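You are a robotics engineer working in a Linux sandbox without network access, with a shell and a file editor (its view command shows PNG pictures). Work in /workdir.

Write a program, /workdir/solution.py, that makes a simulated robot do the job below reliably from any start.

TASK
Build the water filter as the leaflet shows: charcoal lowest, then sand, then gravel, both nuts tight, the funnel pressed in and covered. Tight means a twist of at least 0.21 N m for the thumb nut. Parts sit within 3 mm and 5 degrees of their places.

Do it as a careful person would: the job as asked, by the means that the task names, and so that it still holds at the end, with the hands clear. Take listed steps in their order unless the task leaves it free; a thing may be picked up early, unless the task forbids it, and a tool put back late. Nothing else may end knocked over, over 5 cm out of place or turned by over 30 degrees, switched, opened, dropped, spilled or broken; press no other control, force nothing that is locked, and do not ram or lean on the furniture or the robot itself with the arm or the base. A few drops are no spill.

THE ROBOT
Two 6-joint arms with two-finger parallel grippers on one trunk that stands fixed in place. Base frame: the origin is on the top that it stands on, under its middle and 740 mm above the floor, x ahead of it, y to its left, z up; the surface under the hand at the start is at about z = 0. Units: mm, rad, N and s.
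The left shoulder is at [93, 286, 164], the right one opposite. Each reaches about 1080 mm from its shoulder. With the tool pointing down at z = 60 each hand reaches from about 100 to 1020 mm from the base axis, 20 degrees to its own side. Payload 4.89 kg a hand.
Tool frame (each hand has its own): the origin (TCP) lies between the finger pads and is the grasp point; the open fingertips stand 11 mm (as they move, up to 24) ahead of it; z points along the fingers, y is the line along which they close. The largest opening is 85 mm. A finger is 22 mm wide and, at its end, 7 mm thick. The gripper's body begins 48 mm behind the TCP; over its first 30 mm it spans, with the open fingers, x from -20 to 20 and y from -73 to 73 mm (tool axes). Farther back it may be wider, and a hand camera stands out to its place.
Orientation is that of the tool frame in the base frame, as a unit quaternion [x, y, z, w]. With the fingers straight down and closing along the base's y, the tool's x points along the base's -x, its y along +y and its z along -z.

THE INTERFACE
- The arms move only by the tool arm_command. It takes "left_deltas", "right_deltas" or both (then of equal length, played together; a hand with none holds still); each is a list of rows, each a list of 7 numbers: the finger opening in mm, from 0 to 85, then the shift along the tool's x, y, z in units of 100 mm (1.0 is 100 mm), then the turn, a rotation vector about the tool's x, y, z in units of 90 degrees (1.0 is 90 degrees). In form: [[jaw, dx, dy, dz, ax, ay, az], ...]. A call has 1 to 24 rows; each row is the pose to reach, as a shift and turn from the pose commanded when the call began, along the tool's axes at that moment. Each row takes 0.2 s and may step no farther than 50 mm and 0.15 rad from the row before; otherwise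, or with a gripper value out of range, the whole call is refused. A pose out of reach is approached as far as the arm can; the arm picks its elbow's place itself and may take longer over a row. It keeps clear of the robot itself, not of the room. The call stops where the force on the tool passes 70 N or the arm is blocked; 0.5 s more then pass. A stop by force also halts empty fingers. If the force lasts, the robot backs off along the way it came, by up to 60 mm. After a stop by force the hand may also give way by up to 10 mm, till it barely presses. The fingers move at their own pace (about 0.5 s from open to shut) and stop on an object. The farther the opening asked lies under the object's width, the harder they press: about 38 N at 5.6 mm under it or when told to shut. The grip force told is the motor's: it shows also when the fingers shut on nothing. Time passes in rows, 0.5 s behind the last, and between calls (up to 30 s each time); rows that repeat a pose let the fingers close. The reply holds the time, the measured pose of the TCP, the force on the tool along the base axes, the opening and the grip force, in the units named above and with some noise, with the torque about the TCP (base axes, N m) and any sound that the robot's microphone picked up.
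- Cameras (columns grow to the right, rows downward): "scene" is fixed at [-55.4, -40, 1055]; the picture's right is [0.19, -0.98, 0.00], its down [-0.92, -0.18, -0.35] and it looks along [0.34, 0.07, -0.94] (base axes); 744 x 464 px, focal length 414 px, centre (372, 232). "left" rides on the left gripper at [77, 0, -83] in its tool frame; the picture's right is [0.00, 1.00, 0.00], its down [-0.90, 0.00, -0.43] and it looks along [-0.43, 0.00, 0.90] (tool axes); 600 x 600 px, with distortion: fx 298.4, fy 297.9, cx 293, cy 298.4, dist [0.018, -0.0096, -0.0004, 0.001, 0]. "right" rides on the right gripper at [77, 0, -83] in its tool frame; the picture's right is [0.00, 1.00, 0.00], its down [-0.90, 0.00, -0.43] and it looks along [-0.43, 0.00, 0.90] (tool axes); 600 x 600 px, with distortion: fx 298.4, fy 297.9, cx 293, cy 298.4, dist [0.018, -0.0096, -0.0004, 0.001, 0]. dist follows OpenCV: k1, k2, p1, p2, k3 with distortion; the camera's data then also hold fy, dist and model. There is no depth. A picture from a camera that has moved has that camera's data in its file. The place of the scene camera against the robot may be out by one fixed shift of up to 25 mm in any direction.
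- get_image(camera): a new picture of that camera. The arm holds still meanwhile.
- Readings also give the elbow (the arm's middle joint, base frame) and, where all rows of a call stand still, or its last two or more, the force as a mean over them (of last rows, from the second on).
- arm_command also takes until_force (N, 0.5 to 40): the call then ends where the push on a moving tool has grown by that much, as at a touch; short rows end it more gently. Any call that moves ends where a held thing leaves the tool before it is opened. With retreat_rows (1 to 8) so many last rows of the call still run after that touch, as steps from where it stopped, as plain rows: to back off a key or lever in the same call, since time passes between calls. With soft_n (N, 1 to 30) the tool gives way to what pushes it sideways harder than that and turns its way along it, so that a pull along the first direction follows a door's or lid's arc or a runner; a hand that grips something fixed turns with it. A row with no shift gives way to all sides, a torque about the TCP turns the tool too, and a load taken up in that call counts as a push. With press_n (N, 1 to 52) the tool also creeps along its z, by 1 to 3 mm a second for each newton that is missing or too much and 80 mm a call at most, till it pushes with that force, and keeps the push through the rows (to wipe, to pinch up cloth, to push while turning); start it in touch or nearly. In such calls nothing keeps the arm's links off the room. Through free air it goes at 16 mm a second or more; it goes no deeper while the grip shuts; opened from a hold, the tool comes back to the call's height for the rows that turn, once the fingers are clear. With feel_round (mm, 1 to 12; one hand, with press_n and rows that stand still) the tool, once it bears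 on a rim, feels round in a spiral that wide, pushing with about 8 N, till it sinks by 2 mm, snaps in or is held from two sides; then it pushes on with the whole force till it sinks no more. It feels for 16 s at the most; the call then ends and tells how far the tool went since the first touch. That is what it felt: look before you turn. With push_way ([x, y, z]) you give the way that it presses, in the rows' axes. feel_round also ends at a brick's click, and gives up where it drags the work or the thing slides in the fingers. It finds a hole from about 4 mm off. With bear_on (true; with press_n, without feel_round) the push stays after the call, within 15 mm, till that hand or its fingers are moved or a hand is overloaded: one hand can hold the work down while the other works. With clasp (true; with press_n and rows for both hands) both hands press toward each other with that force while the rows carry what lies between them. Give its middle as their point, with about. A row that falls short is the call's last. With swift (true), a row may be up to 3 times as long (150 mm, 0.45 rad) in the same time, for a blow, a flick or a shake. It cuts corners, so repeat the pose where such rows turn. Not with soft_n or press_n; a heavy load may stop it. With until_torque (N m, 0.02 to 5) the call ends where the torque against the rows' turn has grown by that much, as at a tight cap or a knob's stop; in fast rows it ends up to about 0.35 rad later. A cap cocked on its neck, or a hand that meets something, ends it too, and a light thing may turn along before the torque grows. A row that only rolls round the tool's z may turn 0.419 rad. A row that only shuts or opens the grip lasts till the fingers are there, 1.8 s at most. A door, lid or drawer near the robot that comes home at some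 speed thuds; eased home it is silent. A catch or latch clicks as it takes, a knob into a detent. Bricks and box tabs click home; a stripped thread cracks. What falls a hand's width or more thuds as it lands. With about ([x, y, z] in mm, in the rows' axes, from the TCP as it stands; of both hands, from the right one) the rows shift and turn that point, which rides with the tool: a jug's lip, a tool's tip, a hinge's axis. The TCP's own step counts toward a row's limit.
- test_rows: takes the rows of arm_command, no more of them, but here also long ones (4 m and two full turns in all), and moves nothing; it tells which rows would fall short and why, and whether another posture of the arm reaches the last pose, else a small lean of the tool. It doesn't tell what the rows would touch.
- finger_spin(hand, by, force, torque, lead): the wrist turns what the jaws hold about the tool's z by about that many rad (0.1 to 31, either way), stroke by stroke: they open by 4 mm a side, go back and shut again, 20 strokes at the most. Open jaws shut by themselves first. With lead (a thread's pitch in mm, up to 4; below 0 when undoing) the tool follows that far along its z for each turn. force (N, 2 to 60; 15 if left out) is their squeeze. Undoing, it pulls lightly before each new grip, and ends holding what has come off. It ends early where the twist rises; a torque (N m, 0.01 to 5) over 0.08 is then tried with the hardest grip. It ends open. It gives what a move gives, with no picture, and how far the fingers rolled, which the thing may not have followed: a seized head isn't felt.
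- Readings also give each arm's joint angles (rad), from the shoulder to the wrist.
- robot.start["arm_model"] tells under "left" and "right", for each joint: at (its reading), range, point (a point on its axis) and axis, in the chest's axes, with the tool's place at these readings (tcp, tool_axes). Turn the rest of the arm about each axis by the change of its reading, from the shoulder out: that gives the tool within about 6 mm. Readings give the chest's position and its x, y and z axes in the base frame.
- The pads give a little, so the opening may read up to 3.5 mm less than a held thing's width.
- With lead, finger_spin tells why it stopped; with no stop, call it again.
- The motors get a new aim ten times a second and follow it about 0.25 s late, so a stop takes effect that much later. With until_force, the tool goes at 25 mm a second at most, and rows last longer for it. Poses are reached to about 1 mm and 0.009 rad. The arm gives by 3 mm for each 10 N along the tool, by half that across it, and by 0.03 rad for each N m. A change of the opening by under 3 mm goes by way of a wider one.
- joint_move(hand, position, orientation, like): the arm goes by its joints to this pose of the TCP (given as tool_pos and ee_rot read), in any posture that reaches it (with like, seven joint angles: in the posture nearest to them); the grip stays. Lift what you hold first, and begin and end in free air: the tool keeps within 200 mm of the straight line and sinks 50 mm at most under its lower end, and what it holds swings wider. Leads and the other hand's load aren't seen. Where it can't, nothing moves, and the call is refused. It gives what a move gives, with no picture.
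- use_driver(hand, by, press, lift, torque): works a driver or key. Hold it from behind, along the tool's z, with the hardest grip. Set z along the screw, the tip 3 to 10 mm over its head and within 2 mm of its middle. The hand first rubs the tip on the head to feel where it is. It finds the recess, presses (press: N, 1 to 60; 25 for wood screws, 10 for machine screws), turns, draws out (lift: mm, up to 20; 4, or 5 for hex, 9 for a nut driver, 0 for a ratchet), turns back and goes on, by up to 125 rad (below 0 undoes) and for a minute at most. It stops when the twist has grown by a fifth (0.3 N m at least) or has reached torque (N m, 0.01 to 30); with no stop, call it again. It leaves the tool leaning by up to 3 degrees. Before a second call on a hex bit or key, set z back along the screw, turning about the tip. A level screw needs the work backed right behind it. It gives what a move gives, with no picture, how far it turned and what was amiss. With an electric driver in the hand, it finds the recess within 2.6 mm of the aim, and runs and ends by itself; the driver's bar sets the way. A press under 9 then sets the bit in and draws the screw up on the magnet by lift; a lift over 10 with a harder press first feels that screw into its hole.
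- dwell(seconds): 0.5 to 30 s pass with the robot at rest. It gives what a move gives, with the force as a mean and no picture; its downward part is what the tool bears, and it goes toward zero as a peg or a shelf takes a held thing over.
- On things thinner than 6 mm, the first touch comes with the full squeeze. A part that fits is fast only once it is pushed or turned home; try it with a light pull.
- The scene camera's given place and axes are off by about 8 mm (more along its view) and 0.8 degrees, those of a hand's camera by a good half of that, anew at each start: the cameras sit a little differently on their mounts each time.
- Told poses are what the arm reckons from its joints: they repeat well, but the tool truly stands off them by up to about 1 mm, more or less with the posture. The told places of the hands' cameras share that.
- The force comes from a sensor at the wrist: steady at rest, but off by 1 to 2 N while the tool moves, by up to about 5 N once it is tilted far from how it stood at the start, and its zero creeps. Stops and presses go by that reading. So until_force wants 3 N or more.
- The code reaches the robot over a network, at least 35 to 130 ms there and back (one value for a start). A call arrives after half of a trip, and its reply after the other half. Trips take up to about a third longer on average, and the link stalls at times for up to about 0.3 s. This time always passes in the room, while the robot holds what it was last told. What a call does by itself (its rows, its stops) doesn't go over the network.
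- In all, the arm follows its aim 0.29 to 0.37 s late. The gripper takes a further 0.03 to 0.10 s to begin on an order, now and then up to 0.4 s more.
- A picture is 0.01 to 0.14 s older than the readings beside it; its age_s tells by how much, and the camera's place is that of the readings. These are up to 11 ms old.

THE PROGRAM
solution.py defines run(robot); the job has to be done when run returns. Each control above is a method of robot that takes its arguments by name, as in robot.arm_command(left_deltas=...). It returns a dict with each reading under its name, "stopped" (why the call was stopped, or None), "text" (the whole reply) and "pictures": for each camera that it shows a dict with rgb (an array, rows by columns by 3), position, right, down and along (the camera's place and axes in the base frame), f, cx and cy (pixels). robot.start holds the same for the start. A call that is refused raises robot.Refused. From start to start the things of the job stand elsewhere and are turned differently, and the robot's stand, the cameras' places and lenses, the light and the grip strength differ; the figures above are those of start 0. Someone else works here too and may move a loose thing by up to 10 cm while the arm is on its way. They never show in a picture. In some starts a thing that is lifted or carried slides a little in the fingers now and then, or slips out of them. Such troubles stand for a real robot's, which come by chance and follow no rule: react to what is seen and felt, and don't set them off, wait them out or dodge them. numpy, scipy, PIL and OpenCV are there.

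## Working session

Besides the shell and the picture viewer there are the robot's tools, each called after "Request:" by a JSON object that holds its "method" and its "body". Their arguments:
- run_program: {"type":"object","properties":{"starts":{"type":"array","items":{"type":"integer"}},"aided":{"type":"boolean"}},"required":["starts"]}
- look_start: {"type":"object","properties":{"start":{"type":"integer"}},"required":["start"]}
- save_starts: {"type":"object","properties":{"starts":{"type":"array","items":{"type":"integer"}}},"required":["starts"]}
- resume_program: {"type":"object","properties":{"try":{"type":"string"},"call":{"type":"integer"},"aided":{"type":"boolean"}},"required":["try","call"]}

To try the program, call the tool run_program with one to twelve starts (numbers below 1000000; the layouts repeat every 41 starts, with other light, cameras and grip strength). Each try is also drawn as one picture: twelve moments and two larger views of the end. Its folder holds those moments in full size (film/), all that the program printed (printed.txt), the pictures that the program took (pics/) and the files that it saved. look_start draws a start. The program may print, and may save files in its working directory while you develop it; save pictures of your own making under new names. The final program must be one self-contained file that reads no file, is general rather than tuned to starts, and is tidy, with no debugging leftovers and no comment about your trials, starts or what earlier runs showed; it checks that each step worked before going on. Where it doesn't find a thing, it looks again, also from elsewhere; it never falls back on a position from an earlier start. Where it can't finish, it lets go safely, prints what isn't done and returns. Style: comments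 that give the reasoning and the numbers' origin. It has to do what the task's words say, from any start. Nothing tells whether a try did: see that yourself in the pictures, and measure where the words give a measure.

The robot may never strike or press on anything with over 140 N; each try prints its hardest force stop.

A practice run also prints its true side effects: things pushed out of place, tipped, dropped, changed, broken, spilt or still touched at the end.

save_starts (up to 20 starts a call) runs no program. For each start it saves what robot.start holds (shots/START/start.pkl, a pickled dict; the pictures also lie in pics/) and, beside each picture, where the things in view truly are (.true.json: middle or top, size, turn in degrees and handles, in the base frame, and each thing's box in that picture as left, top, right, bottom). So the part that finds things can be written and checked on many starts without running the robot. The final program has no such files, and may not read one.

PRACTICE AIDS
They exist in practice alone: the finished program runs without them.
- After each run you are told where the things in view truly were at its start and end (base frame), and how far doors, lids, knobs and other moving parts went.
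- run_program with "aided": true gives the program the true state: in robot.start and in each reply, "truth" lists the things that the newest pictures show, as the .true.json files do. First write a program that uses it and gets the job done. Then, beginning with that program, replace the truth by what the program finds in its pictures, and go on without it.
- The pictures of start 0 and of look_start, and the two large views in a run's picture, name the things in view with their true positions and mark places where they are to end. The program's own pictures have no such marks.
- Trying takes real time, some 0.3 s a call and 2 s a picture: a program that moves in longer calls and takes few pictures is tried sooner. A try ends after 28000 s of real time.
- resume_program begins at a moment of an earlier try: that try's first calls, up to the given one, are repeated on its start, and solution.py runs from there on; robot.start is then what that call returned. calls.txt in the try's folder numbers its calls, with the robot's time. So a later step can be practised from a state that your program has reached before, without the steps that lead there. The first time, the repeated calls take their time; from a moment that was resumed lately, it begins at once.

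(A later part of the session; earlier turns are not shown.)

```bash
cd /workdir; cat src/60_job.py
```

```text
# ---------------------------------------------------------------------------------------------
# The job: each part is looked at, gripped, looked at in the hand, built in and looked at again.
# ---------------------------------------------------------------------------------------------

# Where the left hand takes its pictures, as x, y and yaw; the right hand mirrors them. The first
# six show nearly all of the table from three or more sides, the others its ends and corners.
VIEWPOINTS = (((290, 300, -150), (290, 300, -90), (360, 160, -60), (430, 230, -30), (290, 230, 90),
               (290, 300, 120)),
              ((330, 520, 140), (420, 520, 60), (480, 400, 0), (480, 60, 0), (300, 120, -120),
               (330, 60, -170)))
HOVER = 90.0        # this far behind a grip, the part is in the middle of the hand's picture
LIFT = 35.0         # takes a sleeve off its peg
PITCH = 1.25        # of the rods' M8 thread
TORQUE = 0.3        # the task's 0.21 N m, with a margin for the wrist sensor's errors
TRIES = 12


@dataclass
class Grip:
    hand: Hand
    width: float
    opening: int        # on the way to it
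    pose: np.ndarray    # of the tool in the part's frame
    prospect: float = 0


def fouls(part, tool, opening):
    """Whether the hand, at this pose in the part's frame, would pass through the part."""
    return Thing(gripper(opening), tool).distance(part.shape.skin).min() < 0


def floor_gap(tool, opening):
    return apply(tool, gripper(opening).skin)[:, 2].min()


def best_release(part, held, width):
    """The best tilt at which a part can be let go on the table at the origin, and the tool's pose
    for that. held is the part's pose in the tool's frame. It may fall the last 10 mm."""
    if apply(held, part.shape.middle)[2] < -15:
        return None, None       # It lies back along the hand, and would fall on it.
    closing = unit(held[1, :3] * (1, 1, 0))
    for tilt in part.releases:
        attitudes = (turn(*closing * tilt * DEG), turn(*closing * -tilt * DEG))
        tool = min((grounded(part.shape, a) @ a @ inverse(held) for a in attitudes), key=lambda t: t[2, 2])
        lift = max(ROOM - floor_gap(tool, round(width)), 0)
        if tool[2, 2] < -0.15 and lift < 10:
            return tilt, shift(0, 0, lift) @ tool
    return None, None


class Job:
    def __init__(self, robot):
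        self.robot = robot
        self.hands = (Hand(robot, 'left', 1), Hand(robot, 'right', -1))
        self.hand = self.hands[0]
        self.table = Table()
        self.in_doubt = True        # whether things may be other than the last survey showed
        self.fastened, self.failed_grips = set(), []

    # ----- Getting about -----

    def room(self, hand, opening, load=None, but=None):
        other = next(h for h in self.hands if h is not hand)
        return Clearance(hand, other, self.table, opening, load, but)

    def travel(self, goal, opening=None):
        """Takes the hand to the goal. An empty one opens as told once it is clear of things."""
        hand = self.hand
        room = self.room(hand, opening or hand.opening, hand.load)
        way = room.way_to(goal)
        if not way:
            raise Setback('there is no free way')
        if room.opening != hand.opening:
            hand.move(*way[:2])
            hand.jaw, way = float(room.opening), way[2:]
        if room.headroom(goal) > 0:
            hand.move(*way)
            return
        hand.move(*way[:-2])
        if hand.probe(*way[-2:]):
            raise Setback('the hand met something on its way down')

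    def park(self):
        self.travel(self.hand.linkage.tool(PARKED))

    def work_with(self, hand):
        if hand is not self.hand:
            self.park()
            self.hand = hand

    def begin(self):
        """The hands start close over the leaflet: up first, then each to its own side."""
        for hand in self.hands:
            top = hand.over(400 - hand.aim[2, 3])
            hand.move(top, top, downward(450, hand.side * 450, 400))
        self.hand = self.hands[1]
        self.work_with(self.hands[0])

    # ----- Looking -----

    def survey(self, part):
        """Takes stock of the table, and from further places if the part does not turn up."""
        views = []
        for viewpoints in VIEWPOINTS * 2:
            views = views if viewpoints is VIEWPOINTS[1] else []
            self.table.relief = Relief()
            for hand in sorted(self.hands, key=lambda h: h is not self.hand):
                self.work_with(hand)
                for x, y, yaw in viewpoints:
                    self.travel(downward(x, hand.side * y, 330, hand.side * yaw * DEG, -0.25), 85)
                    views.append(hand.look())
            self.table.take_stock(list(views))
            if part in self.table.loose:
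                self.in_doubt = False
                return
        raise Lost(f'the {part.name} is not to be seen')

    def sight_loose(self, part):
        """Looks at a loose part from close by. One picture tells little of its height and tilt, so
        those stay as the survey found them. Returns whether it lies about as it was thought to."""
        table = self.table
        before = table.loose[part]
        yaw = 0.04 if part.shape.period or math.sin(before.tilt) > 0.01 else 0
        views = [self.hand.look()]
        seen = right_way_round(locate(part.shape, [before.pose], views, (4, 4, 0, 0, 0, yaw), table.things(part)), views)
        if seen.score < max(0.6 * before.score, 0.8 * BELIEVED):
            table.doubt(part)
            raise Setback('it is not where it was')
        table.loose[part] = Thing(seen.shape, seen.pose, before.score)
        return norm(seen.middle - before.middle) < 6 and seen.pose[:3, 2] @ before.pose[:3, 2] > 0

    def sight_load(self, part):
        """Sees the held part and the stand in one picture. Returns the stand as seen."""
        hand = self.hand
        view = hand.look()
        # Between the pads a part can only move in their plane, or turn about its round boss.
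        pinch = view.tool @ shift(0, 0, tip_reach(hand.held_width) - 8)
        spin = 0.1 if part.shape.period else 0
        # How deep it sits is known from the grip, and only a long part shows a small tilt.
        tilt = 0.015 if part.shape.reach > 50 else 0
        seen = locate(part.shape, [view.tool @ hand.load.pose], [view], (2.5, 1, 0, 0, tilt, spin), frame=pinch)
        # That it has slid in the fingers is believed only where it fits plainly better.
        slid = locate(part.shape, [seen.pose], [view], (4, 1, 4, 0, 0.04, spin), frame=pinch)
        if slid.score > seen.score + 0.08:
            seen = slid
        if seen.score < 0.8 * BELIEVED:
            raise Setback('it does not lie in the fingers as it should')
        hand.load = Thing(part.shape, inverse(view.tool) @ seen.pose, seen.score)
        return self.table.sight_stand([view], [seen])

    # ----- Taking a part and putting it by -----

    @staticmethod
    def clear_height(part):
        """How far over its place of rest the part is well clear of the rods and of the filter."""
        return max(ROD_TOP - part.seat[1] - part.thread, part.entry) + 28

    def best_seat(self, hand, part, held, width):
        """The room that the hand has at the best of the part's places of rest, and that place.
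        held is the part's pose in the tool's frame. All of the filter stands upright, so the way
        down is nowhere narrower than at its end."""
        if part.thread and angle_between(held[:3, 2], -UP) > 2.5 * DEG:
            return 0, None      # The wrist can only screw it down about the tool's own axis.
        if part.shape.period and width > part.holds[0].width + 5:
            return 0, None      # A plate that is held by its edges hides the stand.
        room, options = self.room(hand, width + 8, but=part), []
        for seat in part.seats(part.thread):
            tool = self.table.stand.pose @ seat @ inverse(held)
            # A hand that leans by over 35 degrees has the stand hidden behind its load.
            if tool[2, 2] > -0.82:
                continue
            stops = tool, tool @ shift(0, 0, -BACK_OFF), shift(0, 0, self.clear_height(part)) @ tool
            gap = room.least_gap(stops)
            risk = max(map(room.risk, stops)) if gap > ROOM else math.inf
            if risk < RISKY:
                options.append((min(gap, 12) - 0.3 * abs(hand.linkage.joints(tool)[5]) - risk / 2, gap, seat))
        return max(options, key=lambda option: option[0])[1:] if options else (0, None)

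    def grips(self, part, thing, holds, leans):
        """The grips that the part's own shape and the ground under it allow, lying as this thing does."""
        ground = max(thing.skin[:, 2].min(), 0) if part.shape.period == 0 else 0
        for hold, lean in itertools.product(holds, leans):
            # A part that lies may roll, and its place is less sure.
            opening = round(min(hold.width + (14 if thing.tilt < 35 * DEG else 24), 85))
            for spin in hold.spins:
                tool = thing.pose @ hold.grip(spin, lean * DEG)
                lift = max(ground + 1.2 - floor_gap(tool, round(hold.width)), 0)
                grip = inverse(thing.pose) @ shift(0, 0, lift) @ tool
                if tool[2, 2] < -0.4 and lift < 10 and not fouls(part, grip, round(hold.width + 14)):
                    for hand in self.hands:
                        yield Grip(hand, hold.width, opening, grip), (hand, hold, lean, spin * part.shape.period)

    def prospect(self, part, thing, grip):
        """What a grip is worth for what comes after it: over 0 if the part can go straight to its
        seat, less if it must be put by first, and under -20 if that brings it no nearer to upright."""
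        gap = self.best_seat(grip.hand, part, inverse(grip.pose), grip.width)[0]
        if gap:
            return 6 + 2 * min(gap, 10)
        tilt = best_release(part, inverse(grip.pose), grip.width)[0]
        if tilt is None:
            return -math.inf
        return -6 * part.releases.index(tilt) - 20 * (tilt > max(thing.tilt / DEG - 20, 0))

    def can_leave(self, part, thing, grip):
        """Whether the hand can get to the grip, and away again with the part."""
        tool = thing.pose @ grip.pose
        empty = self.room(grip.hand, grip.opening)
        laden = self.room(grip.hand, grip.width, Thing(part.shape, inverse(grip.pose)), but=part)
        return (empty.way_out(tool @ shift(0, 0, -HOVER)) is not None
                and laden.way_out(shift(0, 0, LIFT) @ tool) is not None)

    def plan_grip(self, part, thing):
        """The best grip for the part, lying as this thing does, or None. One along its axis will
        mostly do; leaning ones reach a part that is hemmed in, and turn over one that has fallen."""
        options, prospects = [], {}
        for holds, leans in ((part.holds[:1], [0]), (part.holds, range(-180, 180, 15))):
            for grip, kind in self.grips(part, thing, holds, leans):
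                hand, tool = grip.hand, thing.pose @ grip.pose
                room = self.room(hand, grip.opening, but=part)
                gap = room.least_gap(tool @ shift(0, 0, -back) for back in (0, HOVER / 2, HOVER))
                risk = room.risk(tool) if gap > ROOM else math.inf
                if risk > RISKY:
                    continue
                if kind not in prospects:
                    prospects[kind] = self.prospect(part, thing, grip)
                grip.prospect = prospects[kind]
                risk += 8 * sum(alike(tool, failed, 0.4, 10) for failed in self.failed_grips)
                # Other things being equal: the hand at work, joints at ease, and little lean.
                _, _, elbow, _, _, roll = hand.linkage.joints(tool)
                ease = (2 * (hand is self.hand) - 0.3 * abs(roll) - 10 * max(1.2 - elbow, 0)
                        - 4 * tool[2, 2] - 7 * angle_between(grip.pose[:3, 2], -UP))
                if grip.prospect > -math.inf:
                    options.append((grip.prospect + min(gap, 12) - risk + ease, risk, grip))
            options.sort(key=lambda option: -option[0])
            _, risk, grip = next((o for o in options[:40] if self.can_leave(part, thing, o[2])), (0, 0, None))
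            if grip and grip.prospect > 0 and risk < 2:
                break
        return grip

    def grasp(self, part):
        table = self.table
        for _ in range(3):
            grip = self.plan_grip(part, table.loose[part])
            if not grip:
                table.doubt(part)
                raise Setback('no hand can grip it where it lies')
            self.work_with(grip.hand)
            self.travel(table.loose[part].pose @ grip.pose @ shift(0, 0, -HOVER), grip.opening)
            if self.sight_loose(part):
                break
        else:
            raise Setback('it does not stay in one place')
        hand, tool = self.hand, table.loose[part].pose @ grip.pose
        # A boss is so low that the fingertips feel for the face under it.
        boss = fouls(part, grip.pose @ shift(0, 0, 4), grip.opening)
        hand.move(tool @ shift(0, 0, 15 - HOVER))
        if hand.probe(tool @ shift(0, 0, -6)) or hand.probe(tool @ shift(0, 0, 5 * boss), step=1.0):
            # They come forward as they shut.
            hand.move(hand.aim @ shift(0, 0, tip_reach(grip.opening) - tip_reach(grip.width) - 0.5))
        short = -(inverse(tool) @ hand.aim)[2, 3]
        if short > 7 or not hand.shut(grip.width):
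            hand.let_go(grip.opening)
            self.failed_grips.append(tool)
            table.doubt(part)
            raise Setback('the fingers did not get hold of it')
        table.take(part)
        hand.load = Thing(part.shape, shift(0, 0, 0 if boss else short) @ inverse(grip.pose))

    def lift(self):
        """No part weighs half of 10 N, so a greater pull means that it is caught."""
        hand = self.hand
        if hand.probe(hand.over(LIFT), force=10):
            hand.let_go(hand.held_width + 8)
            raise Setback('it does not come free')

    def free_spots(self, part, release):
        """Tool poses that put the held part on a free place, the nearest to the table's middle first."""
        hand, relief = self.hand, self.table.relief
        room = self.room(hand, min(hand.held_width + 14, 85), hand.load)
        places, space = relief.free_places(room.things)
        worth = np.minimum(space - part.shape.reach, 35) - 0.15 * norm(places - (300, 0, 0))
        for k, place in enumerate(places[np.argsort(-worth)[:1200:12]]):
            options = []
            # Of the turns that do equally well, each place takes another.
            for spin in np.roll(SPINS, 5 * k):
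                tool = pose(place) @ turn(0, 0, spin) @ release
                gap = room.least_gap((tool, shift(0, 0, 50) @ tool, tool @ shift(0, 0, -BACK_OFF)))
                if gap > 2 * ROOM and room.risk(tool) < 2 and relief.depth(apply(tool, hand.load.skin)).max() < 1:
                    options.append((min(gap, 15) - room.risk(tool), tool))
            if options:
                yield max(options, key=lambda option: option[0])[1]

    def set_down(self, part):
        """Puts the held part by, upright if the grip allows, and where the next grip will get on."""
        hand, table = self.hand, self.table
        tilt, release = best_release(part, hand.load.pose, hand.held_width)
        if release is None:
            tilt, release = 180, grounded(part.shape, downward(0, 0, 0) @ hand.load.pose) @ downward(0, 0, 0)
        upright = tilt < 180 and tilt not in part.tilts

        def lying(tool):
            thing = Thing(part.shape, tool @ hand.load.pose)
            attitude = swing(thing.pose[:3, 2], UP) @ thing.pose if upright else thing.pose
            return Thing(part.shape, shift(*thing.middle[:2], 0) @ grounded(part.shape, attitude) @ attitude, SURE)

        def gets_on(tool):
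            grip = self.plan_grip(part, lying(tool))
            return grip and grip.prospect > (0 if upright else -20)

        room = self.room(hand, hand.opening, hand.load)
        spots, again = itertools.tee(itertools.islice(self.free_spots(part, release), 10))
        tool = next((spot for spot in itertools.chain(filter(gets_on, spots), again)
                     if room.way_to(shift(0, 0, 50) @ spot)), None)
        if tool is None:
            raise Setback('there is no free place to put it')
        self.travel(shift(0, 0, 50) @ tool)
        thing = lying(tool)
        self.put_down(50)
        table.loose[part] = thing
        if tilt:
            table.take(part)

    def put_down(self, height):
        """Lowers the load till it rests, about this far down, and lets go."""
        hand = self.hand
        if not hand.probe(hand.over(10 - height)):
            hand.probe(hand.over(-20), step=1.5)
        hand.let_go(hand.held_width + 14)

    # ----- Building it in -----

    def insert(self, part):
        """Lowers the held part to its place of rest. Returns False if the grip won't do for that."""
        hand, table, clear = self.hand, self.table, self.clear_height(part)

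        def over(height):
            return stand.pose @ shift(0, 0, height) @ seat @ inverse(hand.load.pose)

        # On the way the stand may be moved, or the part turn in the fingers: then plan anew.
        for _ in range(4):
            stand, seat = table.stand, self.best_seat(hand, part, hand.load.pose, hand.held_width)[1]
            if seat is None:
                return False
            self.travel(over(clear))
            stand = self.sight_load(part)
            if alike(over(clear), hand.aim, 0.04, 8) and self.room(hand, hand.opening + 8).gap(over(0)) > ROOM:
                break
        else:
            return False
        hand.move(over(clear - 10))
        if hand.probe(over(part.entry + 8)):
            raise Setback('it met something over its seat')
        for spiral in (4, 6, 8):
            stand = self.sight_load(part)
            hand.move(over(part.entry + 4), step=5)
            if self.lower(part, stand.pose @ seat, spiral):
                return True
            hand.move(hand.over(over(part.entry + 8)[2, 3] - hand.aim[2, 3]), step=10)
        raise Setback('it will not go into its seat')

    def lower(self, part, rest, spiral):
        """Straight down, feeling round for the way in wherever it sticks. Returns whether it is home."""
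        hand = self.hand

        def height():
            return (inverse(rest) @ hand.aim @ hand.load.pose)[2, 3]

        for _ in range(4):
            # Slowly where it meets the filter and where it comes home; on the rods it may rub.
            for level, step, force in ((part.entry - 6, 1.5, 4), (9, 5, 12), (-10, 1.5, 5)):
                if level < height() - 1 and hand.probe(hand.over(level - height()), step=step, force=force):
                    break
            else:
                raise Setback('nothing bears it in its seat')
            # A plain push comes first: to feel round where it is already in would drag the stand.
            stuck = height()
            if stuck > 2:
                hand.press(8)
            if height() < min(0.45 * part.entry, 5):
                return True
            if height() > stuck - 4 and hand.press(8, feel_round=spiral) and height() < min(part.entry - 2, 6):
                return True
            if height() > stuck - 2:
                break
        return False

    def tighten(self, part):
        """A call screws the nut down by 4 mm at most; the fingertips keep that far over the plate."""
        hand = self.hand
        for _ in range(5):
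            room = hand.aim[2, 3] - tip_reach(hand.held_width) - part.seat[1]
            if room < 5 and not hand.load:
                hand.move(hand.over(5 - room))
            if hand.screw(TORQUE, PITCH):
                return
        raise Setback('it does not come tight')

    def press_in(self):
        """Presses the funnel home, tries it with a light pull, and presses once more."""
        hand = self.hand
        for force in (18, 28):
            hand.press(force)
            holds = hand.probe(hand.over(5), step=0.6)
            hand.press(force)
            if holds:
                return
        raise Setback('it does not stay in')

    def inspect(self, part):
        """Checks by a picture that a part which was let go sits in its seat."""
        table, view = self.table, self.hand.look()
        place = table.sight_stand([view], [Thing(part.shape, table.stand.pose @ part.seats()[0])]).pose
        expected = Thing(part.shape, place @ part.seats()[0])
        seen = fit(expected, [view], (2, 2, 3, 0.04, 0.04, 0), table.things(), (6, 3, 2, 1.5))
        if seen.score < 0.8 * BELIEVED or norm(seen.middle - expected.middle) > 4 or seen.tilt > 5 * DEG:
            raise Setback('it does not sit right')

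    def advance(self, part):
        """Takes the part a step toward its seat. Returns whether it is built in."""
        height = self.table.height_in_seat(part)
        to_fasten = part.thread or part.shape is FUNNEL
        if abs(height) < 3 and (part in self.fastened or not to_fasten):
            self.table.take(part)
            return True
        self.grasp(part)
        if not -3 < height < part.thread + 3:
            self.fastened.discard(part)
            self.lift()
            if not self.insert(part):
                self.set_down(part)
                return False
        if part.thread:
            self.tighten(part)
        elif to_fasten:
            self.press_in()
        self.fastened.add(part)
        self.hand.let_go(max(self.hand.jaw, self.hand.held_width + 8))
        self.inspect(part)
        return True

    def install(self, part):
        for _ in range(TRIES):
            try:
                if self.hand.load:
                    self.set_down(part)
                if self.in_doubt or part not in self.table.loose:
                    self.survey(part)
                if self.advance(part):
                    self.table.build_in(part)
                    return True
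            except (Setback, self.robot.Refused) as setback:
                print(f'{part.name}: {setback}')
                self.in_doubt = True
            except Lost as loss:
                print(loss)
                break
        return False

    def finish(self):
        """Lets go of what is still held, where it comes to rest, and takes the hand away."""
        if self.hand.load:
            self.put_down(self.hand.aim[2, 3])
        self.park()


def run(robot):
    job = Job(robot)
    try:
        job.begin()
        for part in PARTS:
            if not job.install(part):
                break
        job.finish()
    except (Setback, robot.Refused) as setback:
        print(f'The arms stay where they are: {setback}')
    left = [part.name for part in PARTS if part not in job.table.seated]
    print(f'Not done: {", ".join(left)}' if left else 'The filter is built.')
```

```bash
cd /workdir; cat src/20_shapes.py
```

```text
# ---------------------------------------------------------------------------------------------
# Solids. Each gives a signed distance (for hiding and collisions), points on its skin, and the
# edges that a camera sees as rows of (point, tangent, normal of one face, normal of the other).
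# ---------------------------------------------------------------------------------------------

def spaced(a, b, step):
    n = max(1, round(float(norm(np.subtract(b, a))) / step))
    return np.linspace(a, b, 2 * n + 1)[1::2]


def circle(radius, z, normals=((0, 1), (0, 1)), at=(0, 0)):
    """A circular edge; the faces' normals are given as (radial, axial)."""
    a = np.linspace(0, 2 * math.pi, max(14, round(radius * 1.6)), endpoint=False)
    out = np.stack([np.cos(a), np.sin(a), 0 * a], 1)
    faces = [out * radial + UP * axial for radial, axial in normals]
    return np.stack([out * radius + (*at, z), np.cross(UP, out), *faces], 1)


class Box:
    def __init__(self, low, high, frame=np.eye(4), step=5.0):
        self.half = (np.array(high, float) - low) / 2
        self.frame = frame @ pose(self.half + low)
        self.back = inverse(self.frame)
        self.step = step

    def distance(self, points):
        q = np.abs(apply(self.back, points)) - self.half
        return norm(np.maximum(q, 0)) + np.minimum(q.max(-1), 0)

    def skin(self):
        axes = [np.linspace(-h, h, math.ceil(2 * h / self.step) + 1) for h in self.half]
        grid = np.stack(np.meshgrid(*axes), -1).reshape(-1, 3)
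        return apply(self.frame, grid[(np.abs(grid) > self.half - 1e-6).any(1)])

    def edges(self, faces=(1, -1)):
        """The rims of the top (1) and bottom (-1) faces."""
        rows = []
        for up, (i, j), side in itertools.product(faces, ((0, 1), (1, 0)), (1, -1)):
            along, out = np.eye(3)[i], np.eye(3)[j] * side
            middle = (out + UP * up) * self.half
            for p in spaced(middle - along * self.half, middle + along * self.half, self.step):
                rows.append([p, along, out, UP * up])
        rows = np.array(rows) @ self.frame[:3, :3].T
        rows[:, 0] += self.frame[:3, 3]
        return rows


class Lathe:
    """A turned solid. The profile runs (radius, z) outward along the foot and back over the top."""
    GRAIN = 0.25

    def __init__(self, profile, at=(0, 0)):
        self.profile = np.array(profile, float)
        self.at = np.array([*at, 0.0])
        run = unit(np.roll(self.profile, -1, 0) - self.profile)
        self.normals = np.stack([run[:, 1], -run[:, 0]], 1)
        self.low = np.array([0, self.profile[:, 1].min() - 3])
        self.high = self.profile.max(0) + 3
        solid = np.zeros(((self.high - self.low) / self.GRAIN + 2).astype(int)[::-1], np.uint8)
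        cv2.fillPoly(solid, [np.round((self.profile - self.low) / self.GRAIN).astype(np.int32)], 1)
        outside, inside = (ndimage.distance_transform_edt(m) for m in (1 - solid, solid))
        self.table = self.GRAIN * (outside - np.maximum(inside - 1, 0))

    def distance(self, points):
        p = points - self.at
        q = np.stack([np.hypot(p[..., 0], p[..., 1]), p[..., 2]], -1)
        near = np.clip(q, self.low, self.high)
        cell = np.round((near - self.low) / self.GRAIN).astype(int)
        return self.table[cell[..., 1], cell[..., 0]] + norm(q - near)

    def skin(self):
        rings = [p for a, b in zip(self.profile, np.roll(self.profile, -1, 0))
                 for p in (a, *spaced(a, b, 6.0)) if p[0] > 2]
        return np.concatenate([circle(r, z)[:, 0] for r, z in rings]) + self.at

    def edges(self, *corners):
        """The circles at these corners of the profile."""
        return np.concatenate([circle(*self.profile[i], self.normals[[i - 1, i]], self.at[:2])
                               for i in corners])

    def flanks(self, *sides, step=4.0):
        """Rows of (x, y, radius, z, radial normal, axial normal) along these sides of the profile."""
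        return np.array([[*self.at[:2], *p, *self.normals[i]] for i in sides
                         for p in spaced(self.profile[i], self.profile[i + 1], step)])


class Shifted:
    def __init__(self, solid, offset):
        self.solid, self.offset = solid, offset

    def distance(self, points):
        return self.solid.distance(points - self.offset)

    def skin(self):
        return self.solid.skin() + self.offset


class Shape:
    """Solids with the edges and round flanks by which a camera knows them. period is the turn
    about z after which it looks the same, 0 for a round thing."""

    def __init__(self, solids, edges=(), flanks=(), period=2 * math.pi):
        self.solids, self.period = solids, period
        self.edges = np.concatenate([np.zeros((0, 4, 3)), *edges]).astype(np.float32)
        self.flanks = np.concatenate([np.zeros((0, 6)), *flanks]).astype(np.float32)
        self.skin = np.concatenate([s.skin() for s in solids])
        self.middle = (self.skin.min(0) + self.skin.max(0)) / 2
        self.reach = float(norm(self.skin - self.middle).max())
        # Twelve points well inside the outline of the first solid, at which its hue is read.
        body = solids[0].skin()
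        body = body[np.random.default_rng(1).choice(len(body), 6, replace=False)] - body.mean(0)
        self.core = (solids[0].skin().mean(0) + 0.75 * np.vstack([body, -body])).astype(np.float32)

    def distance(self, points):
        return np.min([s.distance(points) for s in self.solids], 0)

    def outline(self, eyes, stride=1):
        """Points, tangents and whether they face the eye, each (eyes, points), in the shape's frame."""
        eyes = eyes.astype(np.float32)
        p, t, first, second = self.edges[::stride].transpose(1, 0, 2)
        facing = np.maximum(eyes @ first.T - (p * first).sum(1), eyes @ second.T - (p * second).sum(1))
        points = [np.broadcast_to(p, (len(eyes), *p.shape))]
        tangents = [np.broadcast_to(t, points[0].shape)]
        seen = [facing > 0]
        if len(self.flanks):
            x, y, r, z, radial, axial = self.flanks[::stride].T
            dx, dy = eyes[:, :1] - x, eyes[:, 1:2] - y
            away = np.hypot(dx, dy) + 1e-6
            # On a flank's outline the line of sight grazes the surface.
            cos = (r - axial / radial * (eyes[:, 2:] - z)) / away
            sin = np.sqrt(np.maximum(1 - cos * cos, 0))
            for s in (sin, -sin):
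                ux, uy = (dx * cos - dy * s) / away, (dy * cos + dx * s) / away
                points.append(np.stack([x + r * ux, y + r * uy, z + 0 * ux], -1))
                tangents.append(np.stack([-axial * ux, -axial * uy, radial + 0 * ux], -1))
                seen.append(np.abs(cos) < 0.9)
        return tuple(np.concatenate(v, 1) for v in (points, tangents, seen))

    def hides(self, points, eye):
        """Which of the points lie behind this shape; all in the shape's frame."""
        way = unit(eye - points)
        middle = ((self.middle - points) * way).sum(1)
        near = (norm(points + way * middle[:, None] - self.middle) < self.reach) & (middle > -self.reach)
        hidden = np.zeros(len(points), bool)
        if near.any():
            steps = np.arange(-self.reach, self.reach, 2.5) + middle[near, None]
            steps = np.clip(steps, 1.5, norm(eye - points[near])[:, None] - 30)
            probes = points[near, None] + way[near, None] * steps[..., None]
            hidden[near] = (self.distance(probes) < -0.3).any(1)
        return hidden


def turned(profile, corners, sides, *marks, step=4.0):
    body = Lathe(profile)
    return Shape([body], [body.edges(*corners), *marks], [body.flanks(*sides, step=step)], period=0)


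# The parts' measures, taken from close pictures and the jaws' readings. A part's frame has its
# origin in the middle of its foot and z along its axis; a plate's x runs along its length.
ROD_X, ROD_TOP = 56.0, 223.0
CUP = turned([(0, 0), (27, 0), (27, 52), (24.5, 52), (24.5, 3), (0, 3)], (1, 2, 3), (1,))
CARTRIDGE = turned([(0, 8), (12.5, 8), (12.5, 0), (26, 0), (26, 36), (12, 36), (12, 42), (0, 43)],
                   (2, 3, 4, 6), (3,), circle(6.8, 43.3))
# A sleeve's flanks mirror the table, so they count for less than its ends.
SLEEVE = turned([(4.4, 0), (9.5, 0), (9.5, 108.3), (4.4, 108.3)], (0, 1, 2, 3), (1,), step=9.0)
NUT = turned([(4.1, 0), (8, 0), (8, 5), (15, 5), (15, 15), (4.1, 15)], (0, 1, 3, 4, 5), (3,))
FUNNEL = turned([(7.5, 0), (12, 0), (12, 9), (15.5, 9), (15.5, 12), (29, 32), (29, 52), (25.7, 52),
                 (25.7, 33), (7.5, 12)], (1, 3, 5, 6, 7), (1, 4, 5))
LID = turned([(0, 0), (25, 0), (25, 7.3), (29.5, 7.3), (29.5, 10.7), (7.7, 10.7), (7.7, 27), (0, 27)],
             (1, 3, 4, 6), (5,))


def plate(bottom, top, bosses, edges):
    slab = Box((-72, -27, bottom), (72, 27, top))
    holes = [circle(4.6, z, ((0, up), (0, up)), (x, 0))
             for x in (-ROD_X, ROD_X) for z, up in ((top, 1), (bottom, -1))]
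    return Shape([slab, *bosses], [slab.edges(), *holes, *edges], period=math.pi)


SPOUT = Lathe([(0, 0), (4.6, 0), (4.6, 17), (11.5, 17), (11.5, 22.5), (0, 24)])
COLLAR = Lathe([(12.8, 0), (16, 0), (16, 18.3), (12.8, 18.3)])
SPOUT_PLATE = plate(9, 17, [SPOUT], [SPOUT.edges(1, 4), circle(6.8, 24.3)])
TOP_PLATE = plate(0, 8, [COLLAR], [COLLAR.edges(0, 2, 3)])

SOLE = Box((-80, -50, 0), (80, 50, 12))
RING = Lathe([(28.2, 12), (31.8, 12), (31.8, 18), (28.2, 18)])
RODS = [Lathe([(0, 12), (9, 12), (9, 80), (3.9, 80), (3.9, 220), (3, ROD_TOP), (0, ROD_TOP)], (x, 0))
        for x in (-ROD_X, ROD_X)]
STAND = Shape([SOLE, RING, *RODS],
              [SOLE.edges(), RING.edges(2, 3), *(r.edges(2, 5) for r in RODS)],
              [r.flanks(1, 3) for r in RODS], period=math.pi)


def tip_reach(opening):
    """How far the fingertips stand ahead of the TCP: they swing on 57.5 mm links, from 11 to 24."""
    return 11 - 43.6 + math.sqrt(57.5 ** 2 - (opening / 2 - 5) ** 2)


def bar(a, b, thickness, width):
    """A link of the gripper between two (y, z) points."""
    length = math.dist(a, b)
    frame = shift(0, *a) @ turn(math.atan2(b[1] - a[1], b[0] - a[0]), 0, 0)
    return Box((-width / 2, 0, -thickness / 2), (width / 2, length, thickness / 2), frame, 12.0)


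WRIST = Lathe([(0, -190), (39, -190), (39, -95), (0, -95)])
HOUSING = [WRIST, Box((-20, -40, -100), (20, 40, -48), step=12.0),
           Box((-57, -16, -120), (-33, 16, -77), step=12.0),
           Box((63, -14, -114), (93, 14, -77), step=12.0),
           Box((0, -10, -6), (34, 10, 6), shift(36, 0, -120) @ turn(0, -25 * DEG, 0), 12.0)]


@lru_cache(None)
def gripper(opening):
    """The hand in its tool frame, from the robot's description and pictures by the other hand."""
    y, z = opening / 2, tip_reach(opening)
    knee = (57 + 10 * (opening / 85) ** 2, -67 - 14 * opening / 85)
    solids = list(HOUSING)
    for s in (1, -1):
        solids += [bar((s * (y + 4.5), z - 12), (s * (y + 4.5), z), 9, 22),
                   bar((s * (y + 7.5), z - 42), (s * (y + 7.5), z - 12), 15, 22),
                   bar((s * (y + 9), z - 39), (s * 13, -74), 12, 39),
                   bar((s * (y + 24), z - 40), (s * knee[0], knee[1]), 13, 29)]
    return Shape(solids)
```

```bash
cd /workdir; cat src/50_room.py
```

```text
# ---------------------------------------------------------------------------------------------
# The parts in the leaflet's order, and the table with all that stands on it.
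# ---------------------------------------------------------------------------------------------

SPINS = tuple(np.arange(24) * 15 * DEG)


@dataclass(frozen=True)
class Hold:
    """A place by which a part can be held: round unless it allows only some spins of the hand."""
    width: float
    height: float   # of that place in the part
    depth: float    # how far past it the fingertips go
    along: float = 0.0
    spins: tuple = SPINS

    def grip(self, spin, lean):
        """A tool pose in the part's frame; with no lean the fingers point down the part's axis."""
        return downward(self.along, 0, self.height, spin, lean) @ shift(0, 0, self.depth - tip_reach(self.width))


@dataclass(eq=False)
class Part:
    name: str
    shape: Shape
    hue: int
    seat: tuple         # x and z of its foot in the stand's frame
    entry: float        # how far over its place of rest it first meets the filter
    holds: tuple        # best first
    tilts: tuple        # the tilts, in degrees, at which it can lie other than upright
    releases: tuple     # the tilts at which it may be let go on the table, best first
    thread: float = 0   # how far over its seat it comes to rest, to be screwed down from there

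    def seats(self, height=0.0):
        """Its seat in the stand's frame, at each turn that it may have there."""
        x, z = self.seat
        return [shift(x, 0, z + height) @ turn(0, 0, a) for a in (SPINS[::12] if self.shape.period else SPINS)]


def plate_holds(boss, height):
    """A plate's round boss leaves the hand free to turn clear of the rods. Its edges, near either
    end, serve to turn it over."""
    return boss, *(Hold(54, height, 8, along, SPINS[::12]) for along in (-56, -32, 32, 56))


# The seats follow from the parts' heights, stacked on the sole and on the rods' shoulders. Grips
# go as deep as the part or the 37 mm pads allow.
CUP_KIND = dict(shape=CUP, entry=6, holds=(Hold(54, 39, 13),), tilts=(90, 180), releases=(0, 20, 90, 180))
CARTRIDGE_KIND = dict(shape=CARTRIDGE, entry=7, holds=(Hold(52, 23, 13),), tilts=(90, 180), releases=(0, 20, 90, 180))
SLEEVE_KIND = dict(shape=SLEEVE, entry=135, holds=tuple(Hold(20, z, 13) for z in (92, 60, 28)), tilts=(90,),
                   releases=(0, 90))
NUT_KIND = dict(shape=NUT, entry=11, holds=(Hold(30, 10, 6),), tilts=(90, 180), releases=(0, 90, 180), thread=7.5)
PARTS = (
    Part('cup', hue=GREY, seat=(0, 12), **CUP_KIND),
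    Part('spout plate', SPOUT_PLATE, GREY, (0, 71), 143, plate_holds(Hold(24, 20.5, 3.2), 13), (180,), (0, 30, 45, 60, 180)),
    Part('charcoal', hue=GREY, seat=(0, 88), **CARTRIDGE_KIND),
    Part('sand', hue=YELLOW, seat=(0, 124), **CARTRIDGE_KIND),
    Part('gravel', hue=GREY, seat=(0, 160), **CARTRIDGE_KIND),
    Part('first sleeve', hue=GREY, seat=(ROD_X, 88), **SLEEVE_KIND),
    Part('second sleeve', hue=GREY, seat=(-ROD_X, 88), **SLEEVE_KIND),
    Part('top plate', TOP_PLATE, BLUE, (0, 196.5), 26.5, plate_holds(Hold(32, 14, 5.3), 4), (180,), (0, 30, 45, 60, 180)),
    Part('first nut', hue=YELLOW, seat=(ROD_X, 204.5), **NUT_KIND),
    Part('second nut', hue=YELLOW, seat=(-ROD_X, 204.5), **NUT_KIND),
    Part('funnel', FUNNEL, RED, (0, 205.8), 9, (Hold(58, 41, 13),), (62, 90, 180), (0, 62, 90, 180)),
    Part('lid', LID, GREY, (0, 250.5), 7.5, (Hold(16, 19, 7.5), Hold(59, 9, 8)), (145, 180), (0, 20, 40, 145, 180)),
)
NAMED = {part.name: part for part in PARTS}


@lru_cache(None)
def filter_shape(count):
    """The stand with so many parts built in, and those of its edges that mostly show from above."""
    members = [(STAND, 0, 0), *((part.shape, *part.seat) for part in PARTS[:count])]
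    solids = STAND.solids + [Shifted(solid, (x, 0, z)) for shape, x, z in members[1:] for solid in shape.solids]
    edges = np.concatenate([shape.edges + np.outer((1, 0, 0, 0), (x, 0, z)) for shape, x, z in members])
    hidden = np.mean([Shape(solids).hides(edges[:, 0], eye) for eye in circle(9, 18)[::2, 0] * 25], 0)
    flanks = [shape.flanks + (x, 0, 0, z, 0, 0) for shape, x, z in members]
    return Shape(solids, [edges[hidden < 0.6]], flanks, period=math.pi)


TABLE_TOP = (-20, -560), (660, 640)     # the part of it between the robot and the wall
ALL_ROUND = (-130, -800), (700, 680)    # with the rest, to which a part may roll
TALL = 290.0                            # over the leaflet, the tallest thing on the table
WALL_X = 715.0
BELIEVED, SURE = 0.36, 0.47             # a part's fit scores 0.5 to 0.85, that to clutter under 0.35


class Relief:
    """How high unknown things may stand over each place: up to the lowest point through which some
    picture shows the table's wood. What no picture clears counts as tall."""
    LOW, HIGH, CELL = (-120, -720), (760, 760), 10

    def __init__(self, views=(), known=()):
        self.places = grid(self.LOW, self.HIGH, self.CELL)
        self.size = np.subtract(self.HIGH, self.LOW) // self.CELL + 1
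        heights = np.full(len(self.places), TALL)
        for view in views:
            wood = cv2.erode((view.hues[WOOD] & view.clear).astype(np.uint8), np.ones((3, 3), np.uint8))
            for z in np.arange(0, TALL, 15):
                heights[(heights > z) & (wood[view.cells(view.pixels(self.places + z * UP))] > 0)] = z
        modelled = np.zeros(self.size, bool)
        for thing in known:
            modelled[self.cells(thing.skin)] = True
        heights = heights.reshape(self.size) * ~ndimage.binary_dilation(modelled, iterations=2)
        # The leaflet leans back at 70 degrees, and the foot of so steep a face is hard to see.
        slope = self.CELL * math.tan(70 * DEG) * np.arange(self.size[0])[:, None]
        self.heights = ndimage.maximum_filter(np.minimum.accumulate(heights - slope) + slope, 3)

    def cells(self, points):
        index = np.round((points[:, :2] - self.LOW) / self.CELL).astype(int)
        return tuple(np.clip(index, 0, self.size - 1).T)

    def depth(self, points):
        """How deep under it each point lies."""
        return self.heights[self.cells(points)] - points[:, 2]

    def free_places(self, things):
        """Places on bare table, each with its distance from the nearest thing."""
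        taken = self.heights > 0
        for thing in things:
            taken[self.cells(thing.skin)] = True
        return self.places, self.CELL * ndimage.distance_transform_edt(~taken).ravel()


class Table:
    """What the pictures have shown. 'loose' gives the thing for each part whose place is known,
    'seated' lists the parts that are built in, 'letdowns' what proved other than it looked."""

    def __init__(self):
        self.stand, self.loose, self.taken_from, self.seated = None, {}, {}, []
        self.relief, self.first_views, self.letdowns = Relief(), (), []

    def build_in(self, part):
        self.seated.append(part)
        self.stand = Thing(filter_shape(len(self.seated)), self.stand.pose)

    def things(self, but=None):
        loose = [thing for part, thing in self.loose.items() if part is not but]
        return [self.stand, *loose] if self.stand else loose

    def height_in_seat(self, part):
        """How far over its seat a loose part is, or infinity if it isn't in line with the seat."""
        off = inverse(self.stand.pose @ part.seats()[0]) @ self.loose[part].pose
        askew = abs(wrap(heading(off), math.pi)) if part.shape.period else 0
        return off[2, 3] if norm(off[:2, 3]) < 3.5 and max(askew, self.loose[part].tilt) < 5 * DEG else math.inf

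    def find_stand(self, views):
        shape = filter_shape(len(self.seated))
        found = search(shape, GREY, resting(shape), grid((40, -300), (540, 300), 7), views, tries=3)
        if not found or found[0].score < 0.8 * BELIEVED:
            raise Setback('the stand is not to be seen')
        # The stand looks the same from both ends; it keeps the end from which its seats count.
        flipped = self.stand and found[0].pose[:3, 0] @ self.stand.pose[:3, 0] < 0
        self.stand = Thing(shape, found[0].pose @ turn(0, 0, math.pi if flipped else 0))

    def calibrate(self, views):
        """Sets the cameras' mounts right by the stand and the cartridges, which are plain to see."""
        self.find_stand(views)
        marks = [(self.stand, GREY)]
        for hue, count in ((YELLOW, 1), (GREY, 2)):
            found = search(CARTRIDGE, hue, resting(CARTRIDGE), grid(*TABLE_TOP, 7), views, [self.stand],
                           tries=2 * count + 1)
            marks += [(Thing(CARTRIDGE, shift(*thing.middle[:2], 0)), hue) for thing in found[:count]]
        self.stand = calibrate(calibrate(marks, views), views)[0][0]

    def sight_stand(self, views, others=()):
        """Puts the stand where these views show it. Returns it as seen: afloat by the cameras' own
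        errors in height and tilt, so that those drop out against a part in the same picture."""
        def fitted(guess):
            return fit(guess, views, (4, 4, 1, 0.004, 0.004, 0.03), others, (5, 3, 2, 1.5))

        shape, seen = self.stand.shape, fitted(self.stand)
        if seen.score < 0.6:
            # It is loose, and a part that feels for its way in can drag it by some 10 mm.
            nudged = fitted(locate(shape, [self.stand.pose], views, (5, 5, 0, 0, 0, 0.07), others))
            seen = max(seen, nudged, key=lambda thing: thing.score)
        if seen.score < BELIEVED:
            self.find_stand(views)
            seen = fitted(self.stand)
        if seen.score < 0.8 * BELIEVED:
            raise Setback('the stand does not look as it should')
        self.stand = Thing(shape, shift(*seen.middle[:2], 0) @ turn(0, 0, heading(seen.pose)), seen.score)
        return seen

    def take_stock(self, views):
        """Confirms what is known, and searches for the rest."""
        if not self.first_views:
            self.first_views = [copy.copy(view) for view in views]
            self.calibrate(views)
        self.sight_stand(views)
        for part, thing in list(self.loose.items()):
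            seen = settled(part.shape, part.hue, [thing.pose], views, self.things(part))
            if seen.score > max(0.75 * thing.score, 0.8 * BELIEVED):
                self.loose[part] = seen
            else:
                self.take(part)
        # Coloured parts come first, then the grey ones from the most to the least distinct.
        for name in ('sand', 'top plate', 'funnel', 'first nut', 'charcoal', 'spout plate', 'first sleeve',
                     'lid', 'cup'):
            kind = NAMED[name]
            missing = [part for part in PARTS if (part.shape, part.hue) == (kind.shape, kind.hue)
                       and part not in self.loose and part not in self.seated]
            if missing:
                found = self.search_for(missing[0], len(missing), views)
                if name == 'charcoal':
                    found.sort(key=lambda thing: filling_brightness(thing, views))
                    if len(found) == 1 and filling_brightness(found[0], views) > -0.9:
                        missing.reverse()
                self.loose.update(zip(missing, found))
        self.relief = Relief(views, self.things())

    def search_for(self, part, count, views):
        """The likeliest things of the part's kind."""
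        shape, found = part.shape, []
        things = self.things() + [Thing(other.shape, self.stand.pose @ other.seats()[0]) for other in self.seated
                                  if other.shape is shape]
        lost = part in self.taken_from

        def note(thing, pictures, least, discount=0.0):
            # A part that has fallen shows its edges less well, but it stands out from the table.
            thing.score += 0.2 * standing_out(thing, part.hue, pictures) if lost else 0
            if thing.score > least:
                found.append(thing)
            thing.score -= discount + sum(
                0.08 + 0.07 * (abs(thing.tilt - other.tilt) < 0.7) for other in self.letdowns
                if other.shape is shape and norm(thing.middle - other.middle) < 0.4 * shape.reach)

        def hunt(tilts, area, levels, pictures, least, discount=0.0):
            for tilt in tilts:
                for thing in search(shape, part.hue, resting(shape, tilt), grid(*area, 7, levels), pictures, things,
                                    2 * count + 3):
                    note(thing, pictures, least, discount)

        def enough(least):
            return sum(thing.score > least for thing in distinct(found, things)) >= count

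        # The parts holder is 5 mm thick, and its rails for the plates stand higher.
        levels = (0, 12) if shape.period else (2,)
        if not lost:
            # Clutter easily passes for a lying part, so that needs more views and a better fit.
            hunt([0], TABLE_TOP, levels, views, BELIEVED)
            if not enough(BELIEVED) and len(views) > len(self.first_views):
                hunt(part.tilts, TABLE_TOP, levels, views, SURE)
            return distinct(found, things)[:count]
        # A part that got away may be back in its place, or on the way into its seat, or else it
        # lies where the pictures have changed. Failing that, it is in the stand, or was overlooked.
        note(settled(shape, part.hue, [self.taken_from[part]], views, things), views, BELIEVED)
        way_in = np.array([self.stand.pose @ part.seats(height)[0]
                           for height in np.arange(0, part.thread + part.entry + 1, 2)])
        way_in = way_in[np.argsort(-rough_scores(shape, way_in, views))[:4]]
        note(settled(shape, part.hue, way_in, views, things), views, BELIEVED)
        news = [view.since(first, things) for view in views for first in self.first_views
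                if view.lens is first.lens and alike(view.tool, first.tool, 0.05, 3)]
        hunt((0, *part.tilts), ALL_ROUND, levels, news, BELIEVED)
        if not enough(SURE + 0.18):
            middle, ledges = self.stand.middle[:2], {12, 88, part.seat[1], ROD_TOP if shape.period else 12}
            hunt((0, *part.tilts), (middle - 80, middle + 80), sorted(ledges), views, SURE, 0.1)
        if not enough(BELIEVED):
            hunt((0, *part.tilts), TABLE_TOP, levels, views, SURE, 0.1)
        return [Thing(shape, thing.pose, max(thing.score - 0.2, 0)) for thing in distinct(found, things)[:count]]

    def take(self, part):
        self.taken_from[part] = self.loose.pop(part).pose

    def doubt(self, part):
        """Drops a sighting that the hand could not bear out, so that others come before it."""
        self.letdowns.append(self.loose[part])
        self.take(part)


def filling_brightness(cartridge, views):
    """A cartridge's top against its white nipple: charcoal gives about -1.3 and gravel -0.5."""
    top, nipple = (apply(cartridge.pose, circle(r, z)[:, 0]) for r, z in ((20, 36), (9.3, 43)))
    return np.median([np.log(view.colours(top).mean() / view.colours(nipple).mean())
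                      for view in views if view.shows(top).all()] or [0])
```

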